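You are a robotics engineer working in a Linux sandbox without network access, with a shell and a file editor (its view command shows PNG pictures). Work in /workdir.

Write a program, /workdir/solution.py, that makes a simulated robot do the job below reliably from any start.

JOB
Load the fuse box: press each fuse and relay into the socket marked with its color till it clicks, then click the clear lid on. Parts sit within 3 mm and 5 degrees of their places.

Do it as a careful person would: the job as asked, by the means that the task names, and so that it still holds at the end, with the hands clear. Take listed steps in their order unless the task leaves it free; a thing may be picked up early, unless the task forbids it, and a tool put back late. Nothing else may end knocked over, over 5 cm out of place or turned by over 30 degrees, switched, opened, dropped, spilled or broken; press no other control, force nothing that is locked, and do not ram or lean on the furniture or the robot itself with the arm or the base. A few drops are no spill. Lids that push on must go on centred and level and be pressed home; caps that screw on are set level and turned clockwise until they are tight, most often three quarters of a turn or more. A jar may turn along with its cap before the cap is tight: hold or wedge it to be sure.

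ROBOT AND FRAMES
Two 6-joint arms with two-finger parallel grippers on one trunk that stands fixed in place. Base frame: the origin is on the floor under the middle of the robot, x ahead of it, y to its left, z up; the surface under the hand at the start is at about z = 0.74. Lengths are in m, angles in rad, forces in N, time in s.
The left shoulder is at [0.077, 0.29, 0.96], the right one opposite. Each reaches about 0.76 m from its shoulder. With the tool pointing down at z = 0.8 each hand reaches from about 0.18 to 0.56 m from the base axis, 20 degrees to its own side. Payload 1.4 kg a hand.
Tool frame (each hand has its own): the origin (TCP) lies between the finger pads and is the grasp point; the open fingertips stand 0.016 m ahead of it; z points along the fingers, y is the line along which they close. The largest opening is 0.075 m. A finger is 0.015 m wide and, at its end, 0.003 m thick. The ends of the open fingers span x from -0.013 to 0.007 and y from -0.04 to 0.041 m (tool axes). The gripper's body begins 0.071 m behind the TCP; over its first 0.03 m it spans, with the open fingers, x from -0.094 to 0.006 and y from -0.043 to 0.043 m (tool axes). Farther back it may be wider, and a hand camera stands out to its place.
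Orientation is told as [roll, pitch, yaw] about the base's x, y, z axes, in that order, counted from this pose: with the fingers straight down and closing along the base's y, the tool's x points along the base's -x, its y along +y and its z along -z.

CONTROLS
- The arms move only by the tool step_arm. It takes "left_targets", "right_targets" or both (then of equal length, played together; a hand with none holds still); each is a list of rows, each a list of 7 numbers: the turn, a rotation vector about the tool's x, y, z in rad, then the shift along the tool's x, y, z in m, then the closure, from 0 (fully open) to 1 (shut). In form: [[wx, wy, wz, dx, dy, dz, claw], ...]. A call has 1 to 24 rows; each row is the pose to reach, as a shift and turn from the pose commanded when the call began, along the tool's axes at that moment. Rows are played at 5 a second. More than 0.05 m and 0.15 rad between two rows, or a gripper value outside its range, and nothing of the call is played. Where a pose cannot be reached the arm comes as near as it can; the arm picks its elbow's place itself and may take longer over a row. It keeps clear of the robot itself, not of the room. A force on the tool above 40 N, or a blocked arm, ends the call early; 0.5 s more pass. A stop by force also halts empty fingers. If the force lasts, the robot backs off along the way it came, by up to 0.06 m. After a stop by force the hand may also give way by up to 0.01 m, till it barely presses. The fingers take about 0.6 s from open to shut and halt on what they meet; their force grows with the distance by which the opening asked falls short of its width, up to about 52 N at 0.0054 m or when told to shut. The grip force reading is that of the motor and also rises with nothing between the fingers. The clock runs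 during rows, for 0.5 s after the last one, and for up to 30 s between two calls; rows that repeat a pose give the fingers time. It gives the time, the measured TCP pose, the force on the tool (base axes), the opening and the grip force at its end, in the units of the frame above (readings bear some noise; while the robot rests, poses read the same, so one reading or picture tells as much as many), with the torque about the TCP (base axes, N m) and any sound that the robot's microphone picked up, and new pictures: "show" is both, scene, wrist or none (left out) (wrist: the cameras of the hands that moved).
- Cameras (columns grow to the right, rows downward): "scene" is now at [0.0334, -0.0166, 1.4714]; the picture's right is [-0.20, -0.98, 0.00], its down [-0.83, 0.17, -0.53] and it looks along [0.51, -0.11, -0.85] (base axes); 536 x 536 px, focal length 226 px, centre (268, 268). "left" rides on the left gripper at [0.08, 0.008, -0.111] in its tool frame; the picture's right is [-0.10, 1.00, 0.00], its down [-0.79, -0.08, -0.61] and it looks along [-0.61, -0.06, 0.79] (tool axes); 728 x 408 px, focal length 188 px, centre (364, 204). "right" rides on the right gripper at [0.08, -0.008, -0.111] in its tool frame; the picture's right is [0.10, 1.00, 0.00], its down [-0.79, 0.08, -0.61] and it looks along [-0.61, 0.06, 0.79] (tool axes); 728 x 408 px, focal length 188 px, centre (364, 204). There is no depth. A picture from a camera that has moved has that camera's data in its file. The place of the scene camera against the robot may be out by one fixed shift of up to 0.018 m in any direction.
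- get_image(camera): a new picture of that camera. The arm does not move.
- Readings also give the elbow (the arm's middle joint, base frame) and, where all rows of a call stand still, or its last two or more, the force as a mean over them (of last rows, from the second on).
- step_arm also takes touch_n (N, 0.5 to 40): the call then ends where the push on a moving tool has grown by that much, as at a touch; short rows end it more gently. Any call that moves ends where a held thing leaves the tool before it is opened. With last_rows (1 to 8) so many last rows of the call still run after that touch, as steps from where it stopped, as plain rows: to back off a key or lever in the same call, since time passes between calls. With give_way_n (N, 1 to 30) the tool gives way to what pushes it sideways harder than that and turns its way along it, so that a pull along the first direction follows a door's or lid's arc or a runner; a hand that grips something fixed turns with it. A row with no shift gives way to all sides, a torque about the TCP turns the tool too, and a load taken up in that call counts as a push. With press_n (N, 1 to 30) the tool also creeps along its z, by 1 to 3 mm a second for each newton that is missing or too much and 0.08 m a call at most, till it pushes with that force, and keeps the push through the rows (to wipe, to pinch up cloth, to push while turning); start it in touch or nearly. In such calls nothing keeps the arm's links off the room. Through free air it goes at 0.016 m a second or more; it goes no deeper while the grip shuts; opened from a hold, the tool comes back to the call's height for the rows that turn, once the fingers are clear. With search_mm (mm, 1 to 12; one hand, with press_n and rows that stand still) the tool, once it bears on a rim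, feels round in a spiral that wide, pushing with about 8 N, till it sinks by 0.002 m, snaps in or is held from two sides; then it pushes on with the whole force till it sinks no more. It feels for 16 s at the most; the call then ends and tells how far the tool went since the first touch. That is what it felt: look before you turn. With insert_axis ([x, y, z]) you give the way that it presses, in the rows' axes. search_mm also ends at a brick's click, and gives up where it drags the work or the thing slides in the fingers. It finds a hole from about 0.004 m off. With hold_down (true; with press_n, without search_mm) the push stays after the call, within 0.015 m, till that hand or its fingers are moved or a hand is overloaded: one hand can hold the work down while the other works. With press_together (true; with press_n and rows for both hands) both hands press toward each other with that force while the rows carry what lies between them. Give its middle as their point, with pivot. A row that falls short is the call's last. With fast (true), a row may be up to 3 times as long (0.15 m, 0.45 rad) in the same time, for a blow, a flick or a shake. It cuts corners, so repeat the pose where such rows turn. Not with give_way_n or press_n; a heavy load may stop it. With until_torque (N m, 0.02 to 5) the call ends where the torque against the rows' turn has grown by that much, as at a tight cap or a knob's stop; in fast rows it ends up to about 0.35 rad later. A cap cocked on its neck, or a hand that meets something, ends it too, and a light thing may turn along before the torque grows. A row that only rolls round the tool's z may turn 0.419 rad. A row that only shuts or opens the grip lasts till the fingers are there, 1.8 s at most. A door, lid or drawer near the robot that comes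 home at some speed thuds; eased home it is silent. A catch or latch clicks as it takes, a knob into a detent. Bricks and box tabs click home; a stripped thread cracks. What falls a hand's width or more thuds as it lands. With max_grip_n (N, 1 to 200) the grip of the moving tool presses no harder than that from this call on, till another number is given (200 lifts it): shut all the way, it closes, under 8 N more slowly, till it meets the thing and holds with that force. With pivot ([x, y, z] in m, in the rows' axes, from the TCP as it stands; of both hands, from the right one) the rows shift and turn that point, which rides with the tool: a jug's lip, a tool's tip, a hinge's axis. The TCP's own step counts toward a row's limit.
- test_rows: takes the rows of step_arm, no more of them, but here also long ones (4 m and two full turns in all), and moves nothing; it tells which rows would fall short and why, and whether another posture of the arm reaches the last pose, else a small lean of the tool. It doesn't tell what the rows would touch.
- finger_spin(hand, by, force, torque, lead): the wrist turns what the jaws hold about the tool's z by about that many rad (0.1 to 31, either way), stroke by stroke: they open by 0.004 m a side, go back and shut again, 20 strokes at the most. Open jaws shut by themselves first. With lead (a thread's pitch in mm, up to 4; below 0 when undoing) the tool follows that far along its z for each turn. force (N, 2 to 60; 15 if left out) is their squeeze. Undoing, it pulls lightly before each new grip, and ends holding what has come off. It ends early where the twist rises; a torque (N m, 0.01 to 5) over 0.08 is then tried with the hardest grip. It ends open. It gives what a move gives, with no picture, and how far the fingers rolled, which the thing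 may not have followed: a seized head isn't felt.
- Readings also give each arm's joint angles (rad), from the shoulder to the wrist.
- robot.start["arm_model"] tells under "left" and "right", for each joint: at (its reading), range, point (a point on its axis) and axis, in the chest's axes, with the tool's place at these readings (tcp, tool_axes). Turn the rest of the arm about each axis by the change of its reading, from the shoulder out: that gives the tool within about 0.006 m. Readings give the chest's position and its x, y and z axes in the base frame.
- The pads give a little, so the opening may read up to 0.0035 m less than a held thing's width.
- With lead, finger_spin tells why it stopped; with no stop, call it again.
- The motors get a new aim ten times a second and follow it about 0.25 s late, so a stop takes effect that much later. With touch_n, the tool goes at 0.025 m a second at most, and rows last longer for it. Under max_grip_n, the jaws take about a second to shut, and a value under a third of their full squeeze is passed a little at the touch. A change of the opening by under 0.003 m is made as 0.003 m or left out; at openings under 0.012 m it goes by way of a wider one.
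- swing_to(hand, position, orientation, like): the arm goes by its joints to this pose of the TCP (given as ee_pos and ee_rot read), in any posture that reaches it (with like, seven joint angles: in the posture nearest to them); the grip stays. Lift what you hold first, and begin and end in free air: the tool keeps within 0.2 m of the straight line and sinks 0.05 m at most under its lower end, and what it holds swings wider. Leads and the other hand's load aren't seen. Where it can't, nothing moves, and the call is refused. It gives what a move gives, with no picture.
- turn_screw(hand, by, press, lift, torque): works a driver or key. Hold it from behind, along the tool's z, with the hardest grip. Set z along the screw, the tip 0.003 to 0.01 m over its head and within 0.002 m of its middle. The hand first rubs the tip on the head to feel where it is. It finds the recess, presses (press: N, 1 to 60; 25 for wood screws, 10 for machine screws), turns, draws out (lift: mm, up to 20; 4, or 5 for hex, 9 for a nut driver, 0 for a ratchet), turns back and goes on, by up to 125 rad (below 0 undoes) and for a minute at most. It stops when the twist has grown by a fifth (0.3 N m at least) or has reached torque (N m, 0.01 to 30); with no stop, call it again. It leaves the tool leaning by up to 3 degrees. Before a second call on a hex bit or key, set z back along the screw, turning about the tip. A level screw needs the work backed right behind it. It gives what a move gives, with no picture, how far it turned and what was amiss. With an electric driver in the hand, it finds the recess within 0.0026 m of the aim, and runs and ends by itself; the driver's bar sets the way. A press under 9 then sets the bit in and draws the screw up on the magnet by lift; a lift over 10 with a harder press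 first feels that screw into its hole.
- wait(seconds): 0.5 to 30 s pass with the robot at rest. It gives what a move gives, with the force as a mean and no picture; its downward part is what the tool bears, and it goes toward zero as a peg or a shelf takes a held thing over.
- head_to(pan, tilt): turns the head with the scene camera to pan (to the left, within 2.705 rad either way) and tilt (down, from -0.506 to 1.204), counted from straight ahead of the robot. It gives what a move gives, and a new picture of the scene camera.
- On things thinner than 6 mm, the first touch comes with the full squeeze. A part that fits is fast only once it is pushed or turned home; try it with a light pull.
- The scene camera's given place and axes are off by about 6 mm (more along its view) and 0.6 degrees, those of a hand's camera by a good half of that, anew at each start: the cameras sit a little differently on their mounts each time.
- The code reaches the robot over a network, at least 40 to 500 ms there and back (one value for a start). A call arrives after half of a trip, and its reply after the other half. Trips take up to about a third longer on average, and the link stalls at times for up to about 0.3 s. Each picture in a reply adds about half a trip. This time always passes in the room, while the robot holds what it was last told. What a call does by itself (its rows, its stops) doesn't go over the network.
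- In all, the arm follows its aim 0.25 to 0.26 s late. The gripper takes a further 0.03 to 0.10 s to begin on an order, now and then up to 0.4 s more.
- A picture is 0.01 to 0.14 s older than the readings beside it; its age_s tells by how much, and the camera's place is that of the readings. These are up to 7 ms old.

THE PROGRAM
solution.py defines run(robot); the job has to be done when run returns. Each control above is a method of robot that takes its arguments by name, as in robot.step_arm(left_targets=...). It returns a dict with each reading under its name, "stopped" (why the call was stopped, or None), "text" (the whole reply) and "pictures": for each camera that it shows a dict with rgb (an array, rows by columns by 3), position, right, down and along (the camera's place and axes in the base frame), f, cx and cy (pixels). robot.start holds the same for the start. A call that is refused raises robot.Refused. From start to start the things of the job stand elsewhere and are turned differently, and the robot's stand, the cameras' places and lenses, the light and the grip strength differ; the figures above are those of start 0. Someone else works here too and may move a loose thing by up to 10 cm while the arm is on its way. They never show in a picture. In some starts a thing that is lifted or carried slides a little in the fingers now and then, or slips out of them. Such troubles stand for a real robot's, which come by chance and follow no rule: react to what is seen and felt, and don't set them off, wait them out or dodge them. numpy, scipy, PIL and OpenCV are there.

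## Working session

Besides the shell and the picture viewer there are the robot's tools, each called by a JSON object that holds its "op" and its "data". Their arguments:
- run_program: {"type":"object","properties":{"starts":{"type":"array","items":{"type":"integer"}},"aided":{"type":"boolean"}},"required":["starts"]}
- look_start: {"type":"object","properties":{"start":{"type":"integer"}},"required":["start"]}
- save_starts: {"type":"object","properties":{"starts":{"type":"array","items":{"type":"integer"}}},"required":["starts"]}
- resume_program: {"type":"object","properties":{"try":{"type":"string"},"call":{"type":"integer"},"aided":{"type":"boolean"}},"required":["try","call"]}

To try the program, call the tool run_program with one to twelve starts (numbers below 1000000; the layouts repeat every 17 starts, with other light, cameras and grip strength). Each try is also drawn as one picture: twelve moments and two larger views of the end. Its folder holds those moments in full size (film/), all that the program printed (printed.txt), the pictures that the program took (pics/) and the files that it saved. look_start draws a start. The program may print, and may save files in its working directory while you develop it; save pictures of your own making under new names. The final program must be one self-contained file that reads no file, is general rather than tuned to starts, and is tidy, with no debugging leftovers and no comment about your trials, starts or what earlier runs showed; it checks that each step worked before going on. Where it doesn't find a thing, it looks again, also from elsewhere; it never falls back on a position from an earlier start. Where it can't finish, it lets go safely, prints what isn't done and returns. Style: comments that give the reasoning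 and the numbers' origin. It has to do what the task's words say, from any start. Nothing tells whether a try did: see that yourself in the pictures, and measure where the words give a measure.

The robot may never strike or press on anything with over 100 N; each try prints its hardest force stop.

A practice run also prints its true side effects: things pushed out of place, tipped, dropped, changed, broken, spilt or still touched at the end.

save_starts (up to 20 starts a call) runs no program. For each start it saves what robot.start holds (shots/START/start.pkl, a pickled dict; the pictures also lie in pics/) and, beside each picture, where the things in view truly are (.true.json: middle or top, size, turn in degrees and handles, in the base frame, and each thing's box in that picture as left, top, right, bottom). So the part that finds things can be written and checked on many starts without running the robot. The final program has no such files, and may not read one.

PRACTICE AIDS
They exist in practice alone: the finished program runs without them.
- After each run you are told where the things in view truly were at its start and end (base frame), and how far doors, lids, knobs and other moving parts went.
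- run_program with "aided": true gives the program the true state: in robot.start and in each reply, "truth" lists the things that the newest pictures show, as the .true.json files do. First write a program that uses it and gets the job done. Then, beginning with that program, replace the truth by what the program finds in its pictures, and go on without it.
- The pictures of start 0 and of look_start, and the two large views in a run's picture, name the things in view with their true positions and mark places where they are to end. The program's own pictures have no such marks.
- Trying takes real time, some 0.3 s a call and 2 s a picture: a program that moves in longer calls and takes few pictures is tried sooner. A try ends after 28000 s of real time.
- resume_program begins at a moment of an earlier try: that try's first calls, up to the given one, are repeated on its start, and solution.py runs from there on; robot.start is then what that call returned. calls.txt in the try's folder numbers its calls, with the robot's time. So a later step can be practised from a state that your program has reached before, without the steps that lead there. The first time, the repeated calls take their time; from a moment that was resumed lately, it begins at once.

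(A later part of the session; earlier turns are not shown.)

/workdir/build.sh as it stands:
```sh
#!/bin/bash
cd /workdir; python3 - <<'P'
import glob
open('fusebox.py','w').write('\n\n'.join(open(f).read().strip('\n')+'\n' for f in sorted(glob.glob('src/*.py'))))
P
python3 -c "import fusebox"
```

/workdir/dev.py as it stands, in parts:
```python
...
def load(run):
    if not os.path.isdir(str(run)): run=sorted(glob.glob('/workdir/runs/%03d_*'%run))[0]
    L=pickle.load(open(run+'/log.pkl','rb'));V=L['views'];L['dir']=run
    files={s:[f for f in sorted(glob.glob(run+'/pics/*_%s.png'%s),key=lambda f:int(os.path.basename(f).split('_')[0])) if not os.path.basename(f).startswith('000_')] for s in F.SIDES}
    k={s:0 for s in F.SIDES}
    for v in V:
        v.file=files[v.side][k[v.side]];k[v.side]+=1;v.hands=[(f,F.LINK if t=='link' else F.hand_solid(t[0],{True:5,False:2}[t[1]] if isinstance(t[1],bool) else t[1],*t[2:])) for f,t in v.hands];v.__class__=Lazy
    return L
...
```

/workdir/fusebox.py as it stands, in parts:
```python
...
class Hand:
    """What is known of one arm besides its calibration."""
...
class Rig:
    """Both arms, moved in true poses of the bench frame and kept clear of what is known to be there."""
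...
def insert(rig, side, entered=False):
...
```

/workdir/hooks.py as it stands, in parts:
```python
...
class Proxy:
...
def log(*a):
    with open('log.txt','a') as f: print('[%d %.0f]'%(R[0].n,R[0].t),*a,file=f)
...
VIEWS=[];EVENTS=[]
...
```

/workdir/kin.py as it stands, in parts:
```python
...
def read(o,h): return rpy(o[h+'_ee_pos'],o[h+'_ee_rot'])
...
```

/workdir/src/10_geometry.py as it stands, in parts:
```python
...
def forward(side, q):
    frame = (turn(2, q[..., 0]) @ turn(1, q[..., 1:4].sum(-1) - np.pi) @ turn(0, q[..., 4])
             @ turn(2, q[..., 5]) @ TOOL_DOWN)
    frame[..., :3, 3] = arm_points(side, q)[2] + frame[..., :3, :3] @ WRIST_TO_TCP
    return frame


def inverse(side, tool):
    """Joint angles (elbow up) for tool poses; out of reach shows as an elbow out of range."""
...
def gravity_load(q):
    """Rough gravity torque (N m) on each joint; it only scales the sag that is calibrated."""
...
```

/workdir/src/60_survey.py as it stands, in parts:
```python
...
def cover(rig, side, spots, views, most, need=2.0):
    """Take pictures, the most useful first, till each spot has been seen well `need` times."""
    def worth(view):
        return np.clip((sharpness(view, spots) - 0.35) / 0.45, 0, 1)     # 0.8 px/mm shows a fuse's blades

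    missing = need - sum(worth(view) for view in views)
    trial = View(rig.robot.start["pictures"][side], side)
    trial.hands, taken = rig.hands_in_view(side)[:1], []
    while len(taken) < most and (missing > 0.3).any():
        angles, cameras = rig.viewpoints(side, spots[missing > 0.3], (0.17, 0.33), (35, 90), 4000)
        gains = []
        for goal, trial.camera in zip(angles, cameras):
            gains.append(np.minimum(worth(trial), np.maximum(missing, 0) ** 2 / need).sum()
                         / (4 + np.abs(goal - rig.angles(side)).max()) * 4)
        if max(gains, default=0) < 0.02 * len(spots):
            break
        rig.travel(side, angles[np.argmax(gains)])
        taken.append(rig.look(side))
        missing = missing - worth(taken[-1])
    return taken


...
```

```bash
cd /workdir; tail -3 mem.log; awk '{if($2>m)m=$2}END{print m}' mem.log; sed -n 8,10p mem.log; cut -c1-210 runs/022_start37/log.txt | head -90
```

```text
23:39:22 483 175 16 14 14 4 4  0.16 0.26 0.42 1/133 5638
23:40:22 485 175 16 14 14 4 4  0.09 0.22 0.40 1/133 5647
23:41:22 342 16 14 14 4 3 3  0.11 0.21 0.38 1/128 5656
1162
23:12:21 859 170 136 123 123 122 121  0.71 1.02 0.65 2/160 5337
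23:13:21 1058 170 169 167 160 126 123  1.03 1.06 0.69 3/160 5346
23:14:21 979 170 169 167 144 139 135  1.09 1.08 0.72 2/160 5355
[44 103] survey [('clear', 'at[  -2. -310.   -9.] e[ 0.7 -0.5  0.2] tilt 0.4/0 yaw 153.8/154 q0.00')]
[48 127] INSPECT orange fuse v16-17 q0.87 at[118.  43. -36.] e[1.4 0.6 0.4] tilt 90.0/90
[48 127]  pick right w29 s8 m2.4 y[ 1.  0. -0.] z[ 0.  -0.8  0.5] p[-0. 14. -2.] (20,)
[55 140]  picked w28.1 at[118.  41.  -2.] e[1.7 0.3 0.6] tilt 90.5/90
[59 150]  laid at[-207.  290.  -51.] e[2.1 3.2 0.4] tilt 90.0/90
[64 167] INSPECT fan relay v19-20 q0.50 at[155. 164. -26.] e[ 0.7  0.5 -0. ] tilt 90.0/90
[64 167]  pick left w37 s8 m2.4 y[ 0.  0. -1.] z[ 0.7 -0.7 -0. ] p[ 1.  4. -6.] (20,)
[71 183]  picked w36.3 at[155. 165.   3.] e[2.9 2.2 2.2] tilt 90.2/90
[76 194]  laid at[-208.  136.  -41.] e[ 1.  -0.2  0. ] tilt 90.0/90
[80 205] INSPECT purple fuse v22-23 q1.10 at[ 10. 312. -22.] e[-0.   0.  -0.6] tilt 0.0/0
[80 205]  pick left w29 s8 m2.9 y[ 1. -0.  0.] z[-0.  -0.8 -0.6] p[0. 4. 6.] (20,)
[88 225]  picked w28.5 at[ 10. 311.   9.] e[ 1.1 -0.4  0.2] tilt 0.6/0
[92 235]  laid at[-216.  227.  -51.] e[ 5.5 -5.2  0.4] tilt 90.0/90
[96 241] INSPECT purple fuse v25-26 q1.20 at[-221.  233.  -49.] e[0.6 0.7 2.5] tilt 96.2/90
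[96 241]  pick left w29 s8 m3.1 y[ 1. -0.  0.] z[-0.  -1.  -0.1] p[ 0. 13. -2.] (20,)
[103 256]  picked w28.9 at[-221.  233.  -14.] e[-0.7  1.1  2.1] tilt 96.4/90
[107 264]  laid at[-219.  222.  -51.] e[-2.   1.   0.4] tilt 90.0/90
[111 269] INSPECT purple fuse v28-29 q1.13 at[-217.  220.  -51.] e[ 0.2 -1.3  0.4] tilt 90.0/90
[111 269]  pick left w29 s8 m3.1 y[ 1.  0. -0.] z[ 0. -1.  0.] p[-0. 12. -1.] (20,)
[118 284]  picked w28.9 at[-216.  221.  -16.] e[1.  0.9 0.5] tilt 90.2/90
[122 290]  laid at[-215.  225.  -51.] e[ 0.4 -0.2  0.4] tilt 90.0/90
[126 296] INSPECT purple fuse v31-32 q1.31 at[-215.  225.  -51.] e[0.4 0.1 0.4] tilt 90.0/90
[126 296]  pick left w29 s8 m2.3 y[ 1. -0.  0.] z[-0.  -1.   0.2] p[ 0. 14. -9.] ()
[133 310]  picked w28.1 at[-215.  225.  -17.] e[ 1.5 -0.5 -0. ] tilt 90.2/90
[138 317]   measure#0 d [-0.1  2.9 -0.2] [0.6 0.2 0. ] at[-130.   74.   13.] e[0.1 0.1 0.8] tilt 57.7/55 0.55 0.93
[144 328]  passed w8.1 [-6. -0. 18.] [ 0.3  0.  -0.9] at[-131.   75.   12.] e[-0.1 -0.3 -0.2] tilt 57.8/56
[149 341]   measure#1 d [-0.4 -0.5 -0.1] [-0.5  0.2  0.9] at[-16. -95.  30.] e[ 1.4  0.7 -0.2] tilt 0.8/1 0.86 0.92
[153 346]   measure#2 d [ 0.1  0.1 -0.4] [-0.  -0.1 -0.2] at[-19. -95.  20.] e[ 1.4  0.1 -0.2] tilt 0.7/1 0.85 0.92
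[158 355]    push 3 at[-21. -96.  15.] e[ 0.8 -0.5 -2.5] tilt 0.9/1 [0.6 0.3 8.3]
[159 368] new keys {'the right tool went since the first touch': [0.0028, 0.0006, -0.0058], 'stopped in row 2 (right hand)': 'it sank and bears again, or is held from two sides; the commanded pose is now the me
[159 368] ! stopped in row 2 (right hand): it sank and bears again, or is held from two sides; the commanded pose is now the measured one []
[160 368]    FEEL at[-17. -95.  11.] e[ 1.5 -1.3 -0.4] tilt 0.6/1 [-0.1 -0.2 -0.8] False
[163 372] ! None ['heard: snap']
[163 372]    push 16 at[-19. -95.   1.] e[-0.7 -1.1 -3.9] tilt 0.8/1 [-1.5  0.9 15.1]
[166 374]   measure#3 d [-0.   0.4 -0. ] [-0.1  0.2  0.5] at[-17. -94.   4.] e[ 0.7 -0.4 -0.9] tilt 0.2/0 0.86 0.93
[168 379]  SEATED purple fuse at[-17. -95.   4.] e[ 0.8  0.4 -0.5] tilt 0.0/0
[173 389] INSPECT pump relay v42-43 q0.65 at[150. 324. -26.] e[2.4 1.8 0. ] tilt 90.0/90
[173 389]  pick left w37 s8 m2.5 y[ 0. -0. -1.] z[ 0.6 -0.8  0. ] p[-5.  6. -6.] (20,)
[181 406] >> the left fingers came down on something beside the pump relay
[189 425] INSPECT pump relay v45-47 q0.71 at[148. 323. -25.] e[0.5 1.5 1.3] tilt 88.3/90
[189 425]  pick left w38 s8 m2.7 y[-0.  0. -1.] z[ 0.6 -0.8 -0. ] p[-3.  4. -5.] (20,)
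[197 442] >> the left fingers came down on something beside the pump relay
[203 457] INSPECT pump relay v49-50 q0.63 at[150. 323. -26.] e[2.  0.7 0. ] tilt 90.0/90
[203 457]  pick left w37 s8 m2.7 y[-0. -0. -1.] z[ 0.5 -0.8  0. ] p[-1.  7. -6.] (20,)
[211 472] >> the left fingers came down on something beside the pump relay
[217 485] INSPECT pump relay v52-53 q0.59 at[150. 323. -26.] e[2.1 1.1 0. ] tilt 90.0/90
[217 485]  pick left w37 s8 m2.5 y[ 0. -0. -1.] z[ 0.5 -0.8  0. ] p[ 1. 10. -6.] (20,)
[225 500] >> the left fingers came down on something beside the pump relay
[231 515] INSPECT white fuse v55-56 q1.27 at[-128.  257.  -49.] e[0.5 0.3 1.8] tilt 89.9/90
[231 515]  pick left w34 s8 m2.4 y[-0.  0. -1.] z[ 0.2 -1.  -0. ] p[-3. 14. -6.] (20,)
[239 530] >> the left fingers came down on something beside the white fuse
[245 546] INSPECT white fuse v58-59 q1.24 at[-129.  258.  -50.] e[0.3 0.6 0.5] tilt 86.9/90
[245 546]  pick left w34 s8 m2.5 y[ 0.   0.1 -1. ] z[ 0.  -1.  -0.1] p[-3. 13. -5.] (20,)
[253 561] >> the left fingers came down on something beside the white fuse
[259 573] INSPECT white fuse v61-62 q1.18 at[-129.  257.  -51.] e[ 0.2 -0.2  0.4] tilt 90.0/90
[259 573]  pick left w34 s8 m2.4 y[ 0.  0. -1.] z[ 0.2 -1.  -0. ] p[-5. 13. -6.] (20,)
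[269 593]  picked w32.9 at[-127.  260.  -10.] e[ 0.5 -1.3 -0.4] tilt 89.8/89
[274 602]  laid at[-189.  217.  -51.] e[-1.3 -1.5  0.4] tilt 90.0/90
[278 608] INSPECT white fuse v64-65 q1.25 at[-188.  219.  -51.] e[0.2 0.  0.4] tilt 90.0/90
[278 608]  pick left w29 s8 m3.1 y[-1.  0.  0.] z[-0. -1. -0.] p[ 0. 12. -3.] ()
[288 625]  picked w28.1 at[-184.  222.  -10.] e[ 1.4  1.  -0.3] tilt 90.1/90
[293 633]   measure#4 d [0.4 0.1 0.9] [ 1.4  0.2 -0. ] at[-129.   89.   94.] e[ 0.6 -0.2  0.4] tilt 19.6/20 0.82 0.82
[299 644]  passed w8.1 [-5. -0. 14.] [ 0.5  0.  -0.9] at[-129.   89.   94.] e[-0.  -0.4  0.4] tilt 19.8/20
[304 656]   measure#5 d [ 1.5 -0.7 -0.6] [-0.4  0.1  0.2] at[-17. -66.  28.] e[ 1.3 -0.1 -0. ] tilt 1.7/1 0.89 0.95
[308 661]   measure#6 d [ 0.2  0.2 -0.1] [-0.1  0.   0.2] at[-18. -69.  20.] e[ 0.7 -0.7 -0.2] tilt 0.4/2 0.86 0.92
[313 670]    push 3 at[-18. -68.  12.] e[-0.1 -0.1 -2.1] tilt 0.1/2 [-0.7 -0.8  5.4]
[316 674] ! None ['heard: snap']
[316 674]    push 16 at[-21. -68.   0.] e[-2.8 -0.1 -4.5] tilt 1.3/3 [-0.7  0.2 13.1]
[319 675]   measure#7 d [ 0.1 -2.4 -0.3] [-0.4  0.1  0.1] at[-16. -68.   5.] e[ 1.6 -0.3 -0.3] tilt 2.4/2 0.88 0.93
[321 680]  SEATED white fuse at[-17. -68.   4.] e[ 0.8  0.3 -0.5] tilt 0.0/1
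[326 690] INSPECT brown fuse v75-76 q0.40 at[ 10. 238. -22.] e[-0.   0.  -0.6] tilt 0.0/0
[326 690]  pick left w29 s8 m3.0 y[ 1. -0.  0.] z[-0.  -0.7 -0.7] p[0. 7. 6.] (20,)
[334 706] >> the left fingers came down on something beside the brown fuse
[340 721] INSPECT brown fuse v78-79 q0.41 at[ 10. 238. -22.] e[-0.   0.  -0.6] tilt 0.0/0
[340 721]  pick left w29 s8 m3.0 y[ 1. -0.  0.] z[-0.  -0.7 -0.7] p[0. 9. 8.] (20,)
[348 738] >> the left fingers came down on something beside the brown fuse
[354 753] INSPECT brown fuse v81-82 q0.44 at[ 10. 238. -22.] e[-0.   0.  -0.6] tilt 0.0/0
[354 753]  pick left w29 s8 m2.9 y[ 1. -0.  0.] z[-0.  -0.8 -0.6] p[0. 4. 6.] (20,)
[362 768] >> the left fingers came down on something beside the brown fuse
[368 783] INSPECT brown fuse v84-85 q0.36 at[ 10. 238. -22.] e[-0.   0.  -0.6] tilt 0.0/0
[368 783]  pick left w29 s8 m3.0 y[ 1. -0.  0.] z[-0.  -0.7 -0.7] p[0. 4. 8.] (20,)
[376 798] >> the left fingers came down on something beside the brown fuse
[382 813] INSPECT blue fuse v87-88 q0.95 at[-98.  34. -36.] e[0.3 0.5 0.4] tilt 90.0/90
[382 813]  pick left w29 s8 m2.3 y[-1.  0.  0.] z[-0.  -1.   0.2] p[ 0. 15. -6.] ()
[390 827] >> the left fingers came down on something beside the blue fuse
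[398 847] INSPECT blue fuse v90-91 q1.00 at[-98.  33. -36.] e[-0.3  0.3  0.4] tilt 90.0/90
[398 847]  pick left w29 s8 m2.8 y[ 1. -0.  0.] z[-0.  -0.9  0.3] p[ 0. 14. -8.] ()
[409 868]  picked w27.8 at[-95.  37.   5.] e[ 1.1  0.4 -0.2] tilt 89.8/90
[416 884]   measure#8 d [0.7 0.9 0.1] [-0.1  0.   0.7] at[-140.  207.   79.] e[ 0.6 -0.7  0.3] tilt 61.7/61 0.76 0.00
[421 893]  passed w7.8 [ 7.  0. 17.] [-0.3 -0.  -0.9] at[-140.  208.   80.] e[ 0.9 -0.   1. ] tilt 61.8/61
```

View /workdir/runs/022_start34/film.png

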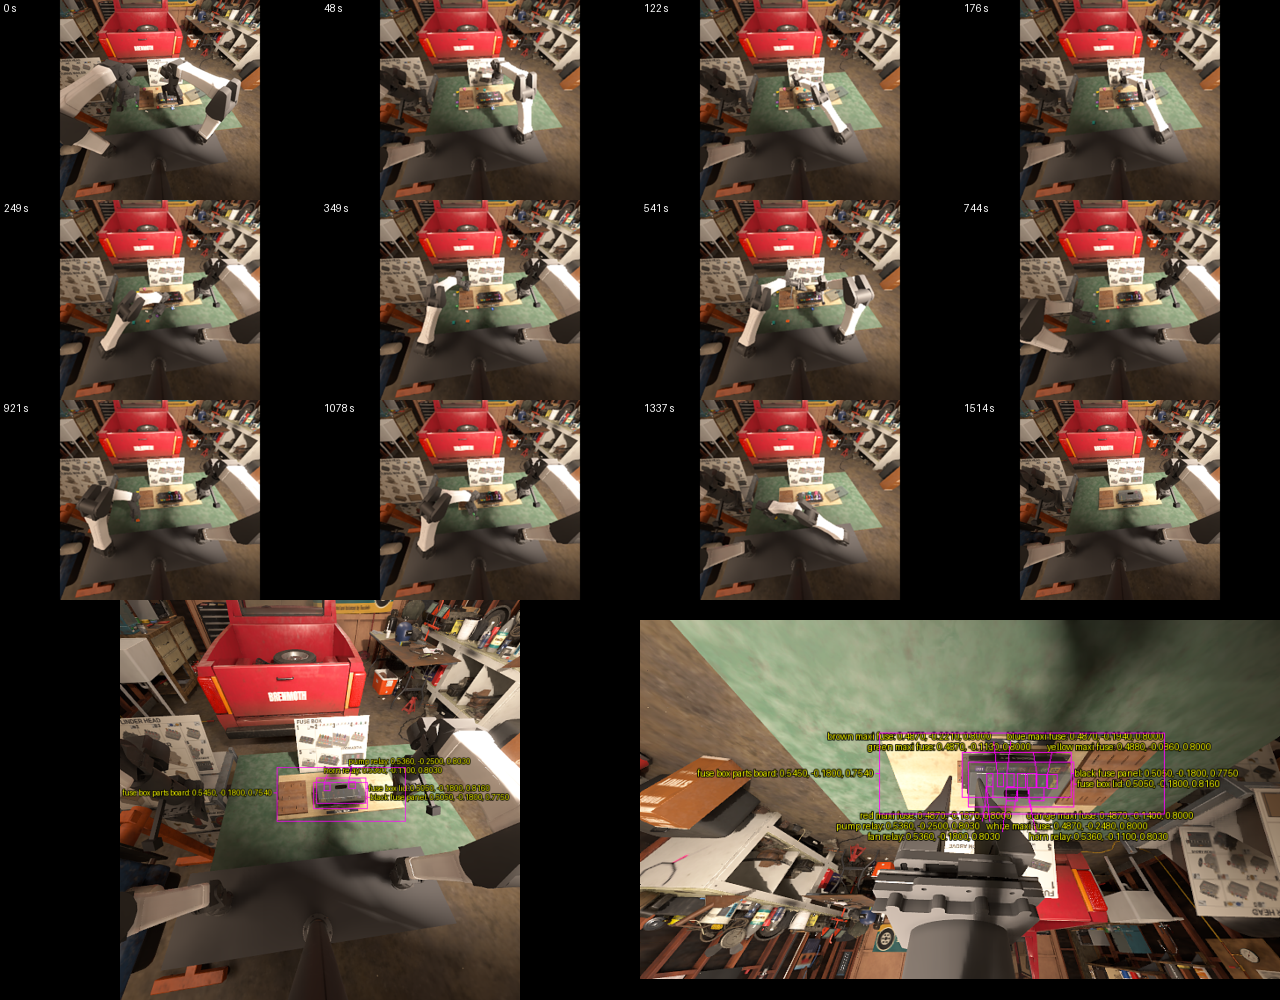

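```bash
cd /workdir; ls runs/022_start37; sed -n 176,186p runs/022_start37/calls.txt | cut -c1-400; grep -c . runs/022_start37/calls.txt; du -sh runs/022_start37; df -h /workdir | tail -1
```

```text
calls.txt
ck107.pkl
ck122.pkl
ck168.pkl
ck183.pkl
ck199.pkl
ck213.pkl
ck227.pkl
ck241.pkl
ck255.pkl
ck274.pkl
ck321.pkl
ck336.pkl
ck350.pkl
ck364.pkl
ck378.pkl
ck393.pkl
ck44.pkl
ck446.pkl
ck461.pkl
ck475.pkl
ck59.pkl
ck76.pkl
ck92.pkl
film
film.png
log.pkl
log.txt
pics
printed.txt
solution.py
176 397.3 s get_image
177 399.2 s step_arm
178 400.7 s step_arm
179 402.2 s step_arm
180 404.1 s step_arm
181 405.6 s step_arm
182 407.8 s step_arm
183 411.5 s step_arm
184 416.4 s step_arm
185 416.6 s get_image
186 421.0 s step_arm
479
85M	runs/022_start37
/dev/vda        252G  3.3G   78G   5% /
```

```bash
cd /workdir; cat >> hooks.py <<'P'
SENDS=[]
_send=F.Rig.send
def send(rig,side,aims,*a,**k):
    q0=rig.calibration.q[side].copy();h=rig.hands[side];a0=F.inverse(side,h.aim)
    try: return _send(rig,side,aims,*a,**k)
    finally: SENDS.append(dict(n=rig.robot.n,side=side,q0=q0,a0=a0,aims=F.inverse(side,np.array(aims)),q=rig.calibration.q[side].copy(),force=h.force,heading=h.heading.copy(),push=h.push,lost=h.lost,held=h.held and h.held.name))
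F.Rig.send=send
def save(**kw): pickle.dump(dict(views=VIEWS,events=EVENTS,sends=SENDS,**kw),open('log.pkl','wb'))
P
python3 - <<'P'
s=open('/workdir/src/60_survey.py').read()
s=s.replace("missing = need - sum(worth(view) for view in views)","missing = np.full(len(spots), need) - sum(worth(view) for view in views)")
open('/workdir/src/60_survey.py','w').write(s)
P
./build.sh
cat > solution.py <<'P'
import sys;sys.path.insert(0,'/workdir')
from hooks import *
class Done(Exception): pass
_a=F.attempt
def att(rig,*a):
    if rig.robot.t>380: raise Done
    return _a(rig,*a)
F.attempt=att
def run(robot):
    robot=Proxy(robot)
    try: F.run(robot)
    except Done: pass
    except Exception: log(traceback.format_exc());raise
    finally: save(truth=robot.truth)
P
```

```text
(no output)
```

{"op": "run_program", "data": {"starts": [36,37,38,39], "aided": true}}

```text
start 36: the program ran to its end; ended at 392 s after 173 calls; force stops 0; side effects: none; picture: runs/023_start36/film.png
truly, at the start (base frame, m): yellow maxi fuse middle [0.515, 0.195, 0.774], turned -90.0 degrees; green maxi fuse middle [0.341, 0.139, 0.744], turned -11.0 degrees; orange maxi fuse middle [0.658, -0.079, 0.759], turned -97.0 degrees; red maxi fuse middle [0.365, 0.129, 0.749], turned 179.0 degrees; blue maxi fuse middle [0.394, -0.059, 0.759], turned -168.0 degrees; brown maxi fuse middle [0.515, 0.158, 0.774], turned -90.0 degrees; white maxi fuse middle [0.38, 0.035, 0.752], turned 159.0 degrees; purple maxi fuse middle [0.521, 0.284, 0.744], turned 140.0 degrees; horn relay middle [0.69, 0.226, 0.769], turned -7.0 degrees; fan relay middle [0.602, 0.041, 0.769], turned 23.0 degrees; pump relay middle [0.676, 0.168, 0.769], turned -54.0 degrees; fuse box lid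 middle [0.519, -0.434, 0.785], turned -114.0 degrees; black fuse panel middle [0.505, -0.08, 0.775], turned -90.0 degrees; fuse box parts board middle [0.545, -0.08, 0.754], turned -90.0 degrees
truly, at the end (base frame, m): yellow maxi fuse middle [0.515, 0.195, 0.774], turned -90.0 degrees; green maxi fuse middle [0.341, 0.139, 0.744], turned -11.0 degrees; orange maxi fuse middle [0.286, 0.067, 0.744], turned -1.0 degrees; red maxi fuse middle [0.365, 0.129, 0.749], turned 179.0 degrees; blue maxi fuse middle [0.394, -0.059, 0.759], turned -168.0 degrees; brown maxi fuse middle [0.515, 0.158, 0.774], turned -90.0 degrees; white maxi fuse middle [0.38, 0.035, 0.752], turned 160.0 degrees; purple maxi fuse middle [0.486, -0.175, 0.8], turned -90.0 degrees; horn relay middle [0.69, 0.226, 0.769], turned -7.0 degrees; fan relay middle [0.291, -0.038, 0.754], turned 119.0 degrees; pump relay middle [0.676, 0.168, 0.769], turned -54.0 degrees; fuse box lid middle [0.519, -0.434, 0.785], turned -114.0 degrees; black fuse panel middle [0.505, -0.08, 0.775], turned -90.0 degrees; fuse box parts board middle [0.545, -0.08, 0.754], turned -90.0 degrees; fuse box leaflet middle [0.81, -0.08, 0.873], turned -90.0 degrees
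the right fingers did not shut on the purple fuse

start 37: the program ran to its end; ended at 434 s after 192 calls; force stops 0; side effects: none; picture: runs/023_start37/film.png
truly, at the start (base frame, m): yellow maxi fuse middle [0.558, 0.23, 0.744], turned 72.0 degrees; green maxi fuse middle [0.365, -0.044, 0.744], turned 22.0 degrees; orange maxi fuse middle [0.622, -0.088, 0.759], turned -136.0 degrees; red maxi fuse middle [0.365, 0.061, 0.744], turned 65.0 degrees; blue maxi fuse middle [0.407, -0.097, 0.759], turned -173.0 degrees; brown maxi fuse middle [0.515, 0.108, 0.774], turned -90.0 degrees; white maxi fuse middle [0.376, 0.127, 0.744], turned 31.0 degrees; purple maxi fuse middle [0.515, 0.182, 0.774], turned -90.0 degrees; horn relay middle [0.597, 0.126, 0.776], turned -90.0 degrees; fan relay middle [0.659, 0.034, 0.769], turned 94.0 degrees; pump relay middle [0.653, 0.192, 0.769], turned 93.0 degrees; fuse box lid middle [0.502, -0.439, 0.786], turned -26.0 degrees; black fuse panel middle [0.505, -0.13, 0.775], turned -90.0 degrees; fuse box parts board middle [0.545, -0.13, 0.754], turned -90.0 degrees
truly, at the end (base frame, m): yellow maxi fuse middle [0.558, 0.23, 0.744], turned 72.0 degrees; green maxi fuse middle [0.365, -0.044, 0.744], turned 22.0 degrees; orange maxi fuse middle [0.29, 0.139, 0.744], turned -66.0 degrees; red maxi fuse middle [0.365, 0.061, 0.744], turned 65.0 degrees; blue maxi fuse middle [0.407, -0.097, 0.759], turned -173.0 degrees; brown maxi fuse middle [0.515, 0.108, 0.774], turned -90.0 degrees; white maxi fuse middle [0.376, 0.127, 0.744], turned 31.0 degrees; purple maxi fuse middle [0.486, -0.225, 0.8], turned -90.0 degrees; horn relay middle [0.597, 0.126, 0.776], turned -90.0 degrees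; fan relay middle [0.292, -0.031, 0.754], turned -9.0 degrees; pump relay middle [0.653, 0.192, 0.769], turned 93.0 degrees; fuse box lid middle [0.502, -0.439, 0.786], turned -26.0 degrees; black fuse panel middle [0.505, -0.13, 0.775], turned -90.0 degrees; fuse box parts board middle [0.545, -0.13, 0.754], turned -90.0 degrees; fuse box leaflet middle [0.81, -0.13, 0.873], turned -90.0 degrees
the right fingers came down on something beside the brown fuse
the right fingers did not shut on the brown fuse

start 38: the program ran to its end; ended at 385 s after 175 calls; force stops 0; side effects: none; picture: runs/023_start38/film.png
truly, at the start (base frame, m): yellow maxi fuse middle [0.515, 0.095, 0.774], turned -90.0 degrees; green maxi fuse middle [0.405, -0.067, 0.759], turned -151.0 degrees; orange maxi fuse middle [0.627, -0.228, 0.759], turned 64.0 degrees; red maxi fuse middle [0.405, -0.131, 0.759], turned 145.0 degrees; blue maxi fuse middle [0.399, 0.008, 0.759], turned -168.0 degrees; brown maxi fuse middle [0.513, 0.177, 0.744], turned -15.0 degrees; white maxi fuse middle [0.361, 0.065, 0.744], turned -112.0 degrees; purple maxi fuse middle [0.515, 0.132, 0.774], turned -90.0 degrees; horn relay middle [0.753, 0.122, 0.758], turned -5.0 degrees; fan relay middle [0.67, 0.044, 0.769], turned 2.0 degrees; pump relay middle [0.65, 0.085, 0.769], turned -8.0 degrees; fuse box lid middle [0.524, -0.476, 0.786], turned 54.0 degrees; black fuse panel middle [0.505, -0.18, 0.775], turned -90.0 degrees; fuse box parts board middle [0.545, -0.18, 0.754], turned -90.0 degrees; mailer leaflet middle [0.617, 0.71, 0.913], turned -90.0 degrees
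truly, at the end (base frame, m): yellow maxi fuse middle [0.515, 0.095, 0.774], turned -90.0 degrees; green maxi fuse middle [0.405, -0.067, 0.759], turned -151.0 degrees; orange maxi fuse middle [0.286, 0.161, 0.744], turned 150.0 degrees; red maxi fuse middle [0.405, -0.131, 0.759], turned 145.0 degrees; blue maxi fuse middle [0.399, 0.008, 0.759], turned -168.0 degrees; brown maxi fuse middle [0.513, 0.177, 0.744], turned -15.0 degrees; white maxi fuse middle [0.361, 0.065, 0.744], turned -112.0 degrees; purple maxi fuse middle [0.488, -0.275, 0.8], turned 90.0 degrees; horn relay middle [0.753, 0.122, 0.758], turned -5.0 degrees; fan relay middle [0.67, 0.044, 0.769], turned 2.0 degrees; pump relay middle [0.286, -0.006, 0.754], turned 91.0 degrees; fuse box lid middle [0.524, -0.476, 0.786], turned 54.0 degrees; black fuse panel middle [0.505, -0.18, 0.775], turned -90.0 degrees; fuse box parts board middle [0.545, -0.18, 0.754], turned -90.0 degrees
the left fingers came down on something beside the pump relay
the left fingers came down on something beside the pump relay
the pump relay cannot be handed over as it is held

start 39: the program ran to its end; ended at 459 s after 188 calls; force stops 0; side effects: none; picture: runs/023_start39/film.png
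truly, at the start (base frame, m): yellow maxi fuse middle [0.639, 0.176, 0.744], turned -6.0 degrees; green maxi fuse middle [0.412, -0.12, 0.761], turned 180.0 degrees; orange maxi fuse middle [0.679, -0.268, 0.759], turned -79.0 degrees; red maxi fuse middle [0.411, 0.186, 0.744], turned 110.0 degrees; blue maxi fuse middle [0.405, -0.065, 0.759], turned 99.0 degrees; brown maxi fuse middle [0.515, 0.058, 0.774], turned -90.0 degrees; white maxi fuse middle [0.364, -0.032, 0.744], turned 81.0 degrees; purple maxi fuse middle [0.515, 0.132, 0.774], turned -90.0 degrees; horn relay middle [0.743, 0.078, 0.758], turned 9.0 degrees; fan relay middle [0.639, -0.05, 0.769], turned 6.0 degrees; pump relay middle [0.548, 0.199, 0.754], turned 66.0 degrees; fuse box lid middle [0.5, -0.526, 0.785], turned 114.0 degrees; black fuse panel middle [0.505, -0.18, 0.775], turned -90.0 degrees; fuse box parts board middle [0.545, -0.18, 0.754], turned -90.0 degrees
truly, at the end (base frame, m): green maxi fuse middle [0.412, -0.12, 0.761], turned 180.0 degrees; orange maxi fuse middle [0.276, 0.122, 0.744], turned 29.0 degrees; red maxi fuse middle [0.411, 0.186, 0.744], turned 110.0 degrees; blue maxi fuse middle [0.405, -0.065, 0.759], turned 99.0 degrees; brown maxi fuse middle [0.515, 0.058, 0.774], turned -90.0 degrees; white maxi fuse middle [0.364, -0.032, 0.744], turned 81.0 degrees; purple maxi fuse middle [0.487, -0.275, 0.8], turned -90.0 degrees; horn relay middle [0.743, 0.078, 0.758], turned 9.0 degrees; fan relay middle [0.28, 0.031, 0.754], turned 109.0 degrees; pump relay middle [0.536, -0.25, 0.803], turned 90.0 degrees; fuse box lid middle [0.5, -0.527, 0.785], turned 114.0 degrees; black fuse panel middle [0.505, -0.18, 0.775], turned -90.0 degrees; fuse box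 parts board middle [0.545, -0.18, 0.754], turned -90.0 degrees; fuse box leaflet middle [0.81, -0.18, 0.873], turned -90.0 degrees
```

```bash
cd /workdir; cat > t/db.py <<'P'
import sys,glob,pickle,numpy as np
sys.path.insert(0,'/workdir');import fusebox as F
np.set_printoptions(precision=1,suppress=True,linewidth=220)
for d in sorted(glob.glob('runs/'+sys.argv[1])):
    S=pickle.load(open(d+'/log.pkl','rb'))['sends']
    for side in F.SIDES:
        s=[x for x in S if x['side']==side and not x['lost'] and not x['push'] and len(x['aims'])>1]
        lag=np.array([x['aims'][-1]-x['q'] for x in s])*1e3;h=np.array([x['heading'] for x in s]);mv=np.array([x['q']-x['q0'] for x in s])
        out=[]
        for j in range(6):
            t=''
            for sg in(1,-1):
                k=(h[:,j]*sg>.99)&(mv[:,j]*sg>.01)
                t+=' %+5.1f(%.1f)'%(np.median(lag[k,j]),1.48*np.median(abs(lag[k,j]-np.median(lag[k,j]))))
            out.append(t)
        print(d[-7:],side[0],len(s),'|'.join(out))
P
./py t/db.py '023*'; grep -h "came down" runs/023*/log.txt
```

```text
start36 l 41   +2.5(2.5)  -4.8(1.0)| +11.9(3.3) -14.6(4.9)|  +6.8(2.7)  -9.7(4.7)| +10.3(4.4) -12.0(5.4)|  +9.6(1.9)  -9.6(3.5)|  +8.6(3.5)  -8.9(1.0)
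start36 r 48   +5.0(0.9)  -6.4(1.6)| +13.2(6.0) -16.0(6.3)|  +8.0(5.4) -11.6(5.1)| +11.3(6.6)  -9.9(4.5)|  +6.8(3.1)  -8.3(3.3)|  +7.0(5.2)  -7.5(1.1)
start37 l 49   +5.3(2.2)  -5.5(2.3)| +15.0(5.5) -14.6(7.4)|  +4.3(4.9)  -8.6(9.0)|  +7.3(7.6)  -8.9(6.6)|  +9.3(2.4) -10.9(4.2)|  +7.7(3.7)  -7.3(2.6)
start37 r 54   +5.4(2.4)  -4.9(1.9)| +15.5(6.3) -19.1(6.4)|  +4.1(4.9) -11.1(6.3)|  +9.1(5.4)  -6.1(3.8)| +11.0(2.0)  -9.9(2.5)|  +8.4(2.3)  -7.9(2.3)
start38 l 65   +3.9(1.7)  -4.5(1.9)| +21.8(11.8) -12.2(8.9)|  +7.2(6.1) -15.7(14.8)|  +6.9(6.2) -10.3(5.5)|  +5.3(8.1) -12.6(6.7)|  +4.7(4.9)  -9.5(6.4)
start38 r 33   +5.4(0.8)  -5.9(1.5)|  +9.7(4.6) -16.6(5.7)|  +8.8(2.5)  -5.1(8.3)| +10.5(4.7) -16.6(6.3)| +10.1(3.0)  -8.3(3.2)|  +6.7(3.0)  -5.6(2.6)
start39 l 39   +3.8(2.0)  -4.4(1.4)| +13.0(2.4) -15.5(5.7)|  +6.6(5.5) -11.4(10.2)| +12.3(4.4) -13.0(4.4)|  +9.7(2.6)  -8.6(2.9)|  +6.7(4.1)  -7.6(2.3)
start39 r 57   +5.5(1.6)  -4.6(1.7)| +10.5(3.9) -18.9(3.9)|  +7.6(5.4)  -6.7(5.2)|  +7.1(4.8) -12.7(6.8)|  +9.3(1.9)  -9.7(2.2)|  +6.4(3.7)  -5.7(1.4)
[69 165] >> the right fingers came down on something beside the brown fuse
[135 295] >> the left fingers came down on something beside the pump relay
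[153 333] >> the left fingers came down on something beside the pump relay
```

```bash
cd /workdir; cat > t/sd.py <<'P'
import sys,glob,pickle,numpy as np
sys.path.insert(0,'/workdir');import fusebox as F
np.set_printoptions(precision=1,suppress=True,linewidth=220)
S=pickle.load(open(glob.glob('runs/'+sys.argv[1])[0]+'/log.pkl','rb'))['sends']
f=lambda v:' '.join('%6.1f'%x for x in v)
for x in S:
    if int(sys.argv[2])<=x['n']<=int(sys.argv[3]):
        goal=x['aims'][-1]-x['heading']*F.Hand.DEAD_BAND
        e=(F.forward(x['side'],x['q'])-F.forward(x['side'],goal))[:3,3]*1e3
        print(x['n'],x['side'][0],'%2d'%len(x['aims']),'mv',f((x['q']-x['q0'])*1e3),'| h',' '.join('%2.0f'%h for h in x['heading']),'| lag',f((x['aims'][-1]-x['q'])*1e3),'| e',f(e),'| F',x['force'])
P
./py t/sd.py '023_start38' 126 156; ./py t/sd.py '023_start37' 62 72; grep -A12 "INSPECT pump" runs/023_start38/log.txt | head -20 | cut -c1-200
```

```text
126 l  7 mv  182.4   80.6 -325.5  487.1 -487.0  197.4 | h  1  1 -1  1 -1  1 | lag    4.0   30.2  -23.7    6.5  -19.3   -0.0 | e   -1.7    2.1    3.7 | F [-8.   0.2  0.2]
128 l  1 mv    0.4   -1.5    1.9   -2.5   -0.9    0.0 | h  1  1 -1  1 -1  1 | lag    3.6   31.7  -25.5    9.0  -18.4   -0.1 | e   -1.5    2.2    4.3 | F [-4.4  0.6  1.1]
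129 l 17 mv -189.9   24.4  -84.0    9.0   29.2 -1426.9 | h -1  1 -1  1  1 -1 | lag   -6.6   30.9  -26.5    0.8   -1.5   -9.5 | e   -2.7    4.6    2.8 | F [-6.   2.3  0.8]
131 l  5 mv   -3.0   32.8    0.9  -45.6   -2.4   -2.3 | h -1  1 -1 -1 -1 -1 | lag   -5.6   27.2  -14.0  -16.3  -20.8   -6.2 | e    0.5    3.1    5.6 | F [-2.8  1.2  0.7]
132 l  3 mv    0.4   -2.6    3.7  -10.2   -4.9   10.6 | h -1  1 -1 -1 -1  1 | lag   -6.0   29.7  -17.7   -6.0  -15.9   -2.5 | e    1.7    1.5    7.0 | F [ 4.3 -1.2 -0.3]
133 l  3 mv   -3.1    2.5   -3.1   11.0    2.8   -2.3 | h -1  1 -1  1 -1 -1 | lag   -3.0   27.3  -14.6    4.1  -18.7  -14.3 | e   -0.5    0.9    5.3 | F [-0.4  0.5  0.3]
134 l  5 mv    5.3   24.4   16.9  -37.4   -1.8   -2.4 | h  1  1  1 -1 -1 -1 | lag   -0.2   29.9    6.7  -27.3  -16.7  -11.7 | e   -0.1    4.0    6.8 | F [-2.   0.9  1.3]
135 l  3 mv   -3.1   -0.8    3.7  -25.2   -0.9    0.1 | h -1  1 -1 -1 -1 -1 | lag   -2.5   30.6  -14.9   -2.1  -15.8  -11.7 | e    2.7   -1.1    9.1 | F [ 3.5 -1.8  1.7]
136 l  7 mv  -14.0 -192.7  228.4  -21.9   18.1   16.7 | h -1 -1  1 -1  1  1 | lag   -4.5  -13.4    9.3  -24.4    2.8    1.6 | e   -2.1    2.1   -1.3 | F [ 4.5 -1.6 -0.1]
137 l 17 mv  471.8 -1120.7  565.4 1032.9 -161.8 -193.3 | h  1 -1  1  1 -1 -1 | lag   15.4    9.9   11.8   -6.4  -17.1  -26.8 | e   -5.2   -2.6    5.6 | F [3. 1. 1.]
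138 l 19 mv -373.2 1249.0 -687.8 -1172.7  311.3 1166.1 | h -1  1 -1 -1  1  1 | lag   -2.5   40.8  -38.2   -2.9   -6.9    1.0 | e   -2.0    2.3    6.8 | F [-5.6  2.2  1.5]
140 l 14 mv  309.6  438.2 -379.7 -351.4 -1212.2  260.9 | h  1  1 -1 -1 -1  1 | lag   -2.9   61.0  -86.3   34.7  -14.0    0.8 | e   -0.4    4.3    6.9 | F [-5.  -0.6  2.7]
142 l  6 mv -124.4 -353.1  584.7 -252.9  349.5 -206.2 | h -1 -1  1 -1  1 -1 | lag   -7.2    4.2  -23.8   -9.9   -2.2   -3.0 | e   -3.2    3.8   -1.8 | F [ 4.7  0.3 -2.1]
144 l 12 mv   21.3  -34.1 -122.7  598.4  170.8  646.7 | h  1 -1 -1  1  1  1 | lag    1.8    8.6  -48.8   29.8   -1.1    0.5 | e   -2.7    3.1    1.1 | F [-3.3 -0.6 -0.1]
146 l  1 mv   -0.0   -0.9   -6.8   13.1    0.4    4.0 | h  1 -1 -1  1  1  1 | lag    1.8    9.4  -42.0   16.7   -1.5   -3.5 | e   -2.6    3.2    2.3 | F [ 2.   0.2 -1.3]
147 l 22 mv -285.4   68.1 -444.9  533.8  498.6 -1675.9 | h -1  1  1  1  1 -1 | lag   -6.7   27.0  -12.4   -0.0    6.5  -12.6 | e   -4.6    3.8   -0.7 | F [-8.4  3.1 -0.4]
149 l  4 mv   -3.2   28.6  -18.5  -29.7    1.0   -1.3 | h -1  1 -1 -1 -1 -1 | lag   -4.0   30.5  -26.2   -9.5  -13.7  -11.3 | e   -1.1    1.1    4.0 | F [-8.4  2.8 -0.1]
150 l  3 mv   -0.1    0.8   -4.8   11.3    0.3    1.3 | h -1  1 -1  1 -1 -1 | lag   -2.6   29.5  -21.4    0.3  -14.5  -12.5 | e   -2.5    1.7    4.0 | F [-3.3  1.3 -0.1]
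151 l  3 mv    3.6    7.3  -24.2   -5.4   -1.3   -1.7 | h -0  1 -1 -1 -1 -1 | lag   -4.3   22.1    2.8  -15.2  -13.3  -10.8 | e    3.7    1.5    8.6 | F [ 2.3 -1.  -0.1]
152 l  6 mv   -4.6   13.8   69.4  -69.9    3.1    1.0 | h -1  1  1 -1 -1 -1 | lag   -2.1   29.6    0.9  -16.9  -16.4  -11.4 | e   -0.8    0.2    5.9 | F [ 1.4 -0.5  1.2]
153 l  3 mv    2.2    1.8   -4.6   -2.6   -0.7    0.6 | h  1  1 -1 -1 -1 -1 | lag    2.8   27.8  -11.8  -14.1  -16.3  -12.0 | e    1.4    1.3    7.0 | F [ 1.7 -0.6  0.5]
154 l  7 mv  -10.8 -207.2  253.2  -32.9   13.1   16.8 | h -1 -1  1 -1  1  1 | lag   -5.1   -6.7   -7.6  -14.4    1.6    1.1 | e   -3.4    3.2   -1.9 | F [ 5.2 -1.8  0.2]
155 l 17 mv  465.4 -1215.8  792.2  755.9 -133.9 -212.7 | h  1 -1  1  1 -1 -1 | lag   14.2   14.4    7.0   -2.3  -16.7  -26.7 | e   -5.4   -2.4    5.3 | F [ 1.  -0.5  1.7]
156 l 20 mv -294.7 1394.6 -900.3 -1265.5 -432.1  568.2 | h -1  1 -1 -1 -1  1 | lag   -8.2   41.4  -37.3   -4.5  -20.3    7.0 | e    0.4    4.5    6.8 | F [-8.4  2.7  1.3]
62 r 24 mv -202.5   82.9 -311.5  332.5 -181.4 -2045.5 | h -1  1 -1  1 -1 -1 | lag   -4.9   10.1   -0.3    0.1  -11.5   -4.9 | e   -1.2    0.8   -0.2 | F [-4.  -1.1  0.3]
64 r  1 mv    0.2   11.7   16.7  -10.1   -1.2   -0.5 | h -1  1 -1  1 -1 -1 | lag   -5.1   -1.7  -17.0   10.2  -10.3   -4.4 | e   -3.7    0.1  -12.0 | F [-2.4  0.  -0.1]
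65 r 12 mv  168.8 -201.5  423.5 -213.2 -148.7  745.6 | h  1  1  1 -1 -1  1 | lag    3.5    6.3   14.2   -6.1  -11.7    6.3 | e    1.0    1.4   -2.2 | F [-0.3 -0.7  0.7]
67 r  4 mv    1.8   -6.5   90.6  -81.1   -1.7   -2.3 | h  1 -1  1 -1 -1 -1 | lag    5.3  -12.8   -4.0    2.4  -10.6   -6.5 | e   -0.5   -0.7   -2.5 | F [ 0.6  0.2 -0.3]
68 r  4 mv    0.9   15.1   18.3  -50.4   -5.0   -0.3 | h  1  1  1 -1 -1 -1 | lag    4.7   27.6    2.3    3.2   -5.8   -6.9 | e    3.5    0.6    6.2 | F [-3.8 -1.4  2.2]
69 r  3 mv   -0.3    5.5  -13.0   13.0    5.0   -1.1 | h  1  1 -1  1  1 -1 | lag    5.0   21.9   -5.1   12.9    7.6   -2.8 | e    3.0    1.0    5.6 | F [-4.9 -4.1  1.6]
70 r  6 mv   -4.8  -39.7  -57.0  103.9    1.6    0.8 | h -1 -1 -1  1  1  1 | lag    0.1  -21.0  -10.9    9.8    7.7    5.3 | e   -0.7   -2.5   -4.4 | F [-0.2 -0.1 -2.5]
71 r 18 mv -502.2 -1132.7  714.4  629.8  169.4  395.6 | h -1 -1  1  1  1  1 | lag  -12.3   -7.6    2.3   11.1   10.0   14.7 | e   -1.3    2.3   -0.3 | F [2.2 0.2 1.1]
[127 280] INSPECT pump relay v33-35 q0.50 at[147. 265. -26.] e[1.8 0.5 0. ] tilt 90.0/90
[127 280]  pick left w28 s5 m2.4 y[ 1. -0.  0.] z[ 0.   0.8 -0.6] p[ -0. -16.  -2.] ()
[135 295] >> the left fingers came down on something beside the pump relay
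[145 316] INSPECT pump relay v37-40 q0.39 at[147. 265. -26.] e[ 1.8 -0.2  0. ] tilt 90.0/90
[145 316]  pick left w28 s8 m2.9 y[-1. -0. -0.] z[ 0.  -0.8 -0.5] p[-0. 11. 11.] (20,)
[153 333] >> the left fingers came down on something beside the pump relay
[159 350] INSPECT pump relay v42-43 q0.37 at[147. 266. -26.] e[1.8 1.  0. ] tilt 90.0/90
[159 350]  pick left w28 s8 m1.9 y[ 1. -0.  0.] z[ 0.   0.9 -0.5] p[ -0. -18.  21.] ()
[168 367]  picked w27.1 at[148. 268.   6.] e[5.9 0.9 1.2] tilt 89.4/89
[168 367] >> the pump relay cannot be handed over as it is held
[174 380]  laid at[-215.  170.  -41.] e[ 4.5 -3.9  0. ] tilt 90.0/90
```

```bash
cd /workdir; cat > t/db2.py <<'P'
import sys,glob,pickle,numpy as np
sys.path.insert(0,'/workdir');import fusebox as F
from scipy.optimize import least_squares
np.set_printoptions(precision=1,suppress=True,linewidth=220)
rows=[]
for k,d in enumerate(sorted(glob.glob('runs/'+sys.argv[1]))):
    S=pickle.load(open(d+'/log.pkl','rb'))['sends']
    for x in S:
        if not x['lost'] and not x['push'] and len(x['aims'])>1: rows.append((2*k+(x['side']=='right'),x))
A=np.array([r[0] for r in rows]);X=[r[1] for r in rows]
lag=np.array([x['aims'][-1]-x['q'] for x in X])*1e3;h=np.array([x['heading'] for x in X]);mv=np.array([x['q']-x['q0'] for x in X]);q=np.array([x['q'] for x in X]);g=F.gravity_load(q)
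slow=np.abs(mv).max(1)<.35
def fit(M,y):
    r=least_squares(lambda p:M@p-y,np.zeros(M.shape[1]),loss='soft_l1',f_scale=3);return r.x,1.48*np.median(abs(r.fun)),r.fun.std()
for j in range(6):
  for nm,sel in(('slow',slow),('fast',~slow)):
    k=(abs(h[:,j])>.99)&(mv[:,j]*h[:,j]>.003)&sel;y=lag[k,j];H,G=h[k,j],g[k,j];E=np.eye(A.max()+1)[A[k]]
    print('J',j+1,nm,k.sum(),'g range %.1f %.1f'%(G.min(),G.max()),'now %.1f'%(y-H*F.Hand.DEAD_BAND[j]*1e3).std())
    for name,M in(('h,h|g|,g,q,1',np.c_[H,H*abs(G),G,q[k,j],1+0*H]),('h,h|g|,g*arm',np.c_[H,H*abs(G),E*G[:,None]]),('h,h|g|,arm',np.c_[H,H*abs(G),E])):
        print('    ',name,*[np.round(v,1) for v in fit(M,y)])
P
./py t/db2.py '023*'
```

```text
J 1 slow 70 g range 0.0 0.0 now 2.6
     h,h|g|,g,q,1 [ 3.6 20.2  0.8  1.2 -0.2] 2.5 2.6
     h,h|g|,g*arm [3.7 0.  0.  0.  0.  0.  0.  0.  0.  0. ] 2.6 2.6
     h,h|g|,arm [ 3.6 -4.2 -0.6 -0.4 -0.5  1.  -0.4 -0.3  0.6 -0.1] 2.6 2.5
J 1 fast 202 g range 0.0 0.0 now 2.6
     h,h|g|,g,q,1 [ 4.7  3.6 21.   0.1 -0.2] 1.9 2.5
     h,h|g|,g*arm [4.7 0.  0.  0.  0.  0.  0.  0.  0.  0. ] 2.1 2.5
     h,h|g|,arm [  4.6 -36.8  -0.9  -0.    0.   -0.2  -0.1  -0.8  -0.1   0.2] 2.1 2.5
J 2 slow 142 g range -12.7 -4.6 now 7.9
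     h,h|g|,g,q,1 [ 4.3  1.2  0.6  6.2 -1. ] 4.2 6.7
     h,h|g|,g*arm [ 4.6  1.2  0.3  0.4  0.2  0.1 -0.5  0.3  0.2  0.4] 4.2 6.1
     h,h|g|,arm [ 4.8  1.2 -2.  -3.4 -2.  -1.7  4.1 -2.4 -1.4 -3.6] 3.9 6.3
J 2 fast 187 g range -13.0 -1.6 now 8.2
     h,h|g|,g,q,1 [3.3 1.3 0.7 4.7 0.9] 4.4 7.5
     h,h|g|,g*arm [ 4.   1.3  0.4  0.3  0.3  0.2 -0.7  0.6  0.3  0.4] 4.4 6.2
     h,h|g|,arm [ 2.5  1.4 -3.3 -2.7 -2.3 -2.   6.  -4.8 -2.4 -3.6] 5.4 6.4
J 3 slow 143 g range -5.3 -1.9 now 9.1
     h,h|g|,g,q,1 [ 8.   0.1 -0.4  1.6 -5.5] 5.9 9.0
     h,h|g|,g*arm [ 9.4 -0.2  0.1  0.5  0.5  0.3  1.  -0.2  0.6 -0.3] 6.0 8.6
     h,h|g|,arm [ 9.2 -0.2 -0.7 -2.1 -2.3 -1.4 -3.7  0.6 -2.   1.1] 6.3 8.7
J 3 fast 199 g range -5.4 -2.8 now 10.4
     h,h|g|,g,q,1 [ 9.7 -0.3 -1.1  1.7 -9.3] 6.8 10.4
     h,h|g|,g*arm [ 6.8  0.3  0.2  0.1  0.4  0.4  1.  -0.4  0.4  0.1] 6.3 10.0
     h,h|g|,arm [ 7.4  0.2 -0.9 -0.8 -2.  -1.7 -4.1  1.4 -2.1 -0.5] 6.3 10.1
J 4 slow 155 g range -1.0 0.4 now 6.8
     h,h|g|,g,q,1 [11.3 -0.5  1.7 -0.4 -0.5] 6.1 6.8
     h,h|g|,g*arm [11.6 -2.2  9.8 -0.8  4.1 -5.1  7.1  6.   2.   4.7] 5.8 6.5
     h,h|g|,arm [11.2 -0.8 -1.6  0.1 -0.8  1.8 -2.9 -2.9 -1.2 -2.5] 6.4 6.6
J 4 fast 199 g range -1.1 0.7 now 7.4
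     h,h|g|,g,q,1 [10.4 -3.4  2.9 -1.2  0.9] 5.2 7.2
     h,h|g|,g*arm [10.2 -3.7  3.6  3.2 -0.5  0.5  1.5  3.4  4.5  3.9] 4.7 7.2
     h,h|g|,arm [10.2 -2.7 -1.  -0.4  0.4 -0.4 -1.1 -1.8 -1.4 -1.4] 5.3 7.2
J 5 slow 68 g range -0.4 0.3 now 3.4
     h,h|g|,g,q,1 [ 7.6  0.7  7.7 -3.3 -0.1] 2.7 3.2
     h,h|g|,g*arm [  7.8  -0.1   4.3  13.1   7.6  -2.5  -6.6  -8.5   1.4 -33.7] 2.5 3.0
     h,h|g|,arm [ 7.8  0.9 -1.3  0.  -1.2  0.8 -2.6 -1.1  0.6  0.6] 3.1 3.1
J 5 fast 200 g range -0.4 0.4 now 3.8
     h,h|g|,g,q,1 [ 8.7  2.7 -2.1  2.4 -0.1] 3.3 3.7
     h,h|g|,g*arm [ 8.7  3.4  1.3 -5.   3.7 13.4 10.3 -4.3  4.9  6.5] 3.1 3.6
     h,h|g|,arm [ 8.8  5.5  0.3 -0.6 -0.7  0.6 -3.   1.8  0.1 -0.5] 3.0 3.5
J 6 slow 95 g range -0.1 0.1 now 4.0
     h,h|g|,g,q,1 [ 4.8 33.3 22.7 -0.5 -0.1] 2.3 3.6
     h,h|g|,g*arm [   4.8   27.9 -232.4   22.1   61.9   14.7 -238.8    9.   181.5  -19.3] 2.1 3.4
     h,h|g|,arm [ 4.8 26.4 -0.3 -0.1  1.2 -1.  -2.9 -0.2 -0.4  0.3] 2.8 3.3
J 6 fast 203 g range -0.1 0.1 now 4.5
     h,h|g|,g,q,1 [  7.1  10.8 -28.    0.5  -0.4] 3.4 4.4
     h,h|g|,g*arm [  7.2   9.8 -11.9  -5.2 -16.8  -7.4 -21.5   1.3  -9.7 -44.5] 3.4 4.4
     h,h|g|,arm [ 7.2  5.6 -0.3 -0.5 -0.1  0.6 -2.9  0.4 -0.2  0.3] 3.3 4.2
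```

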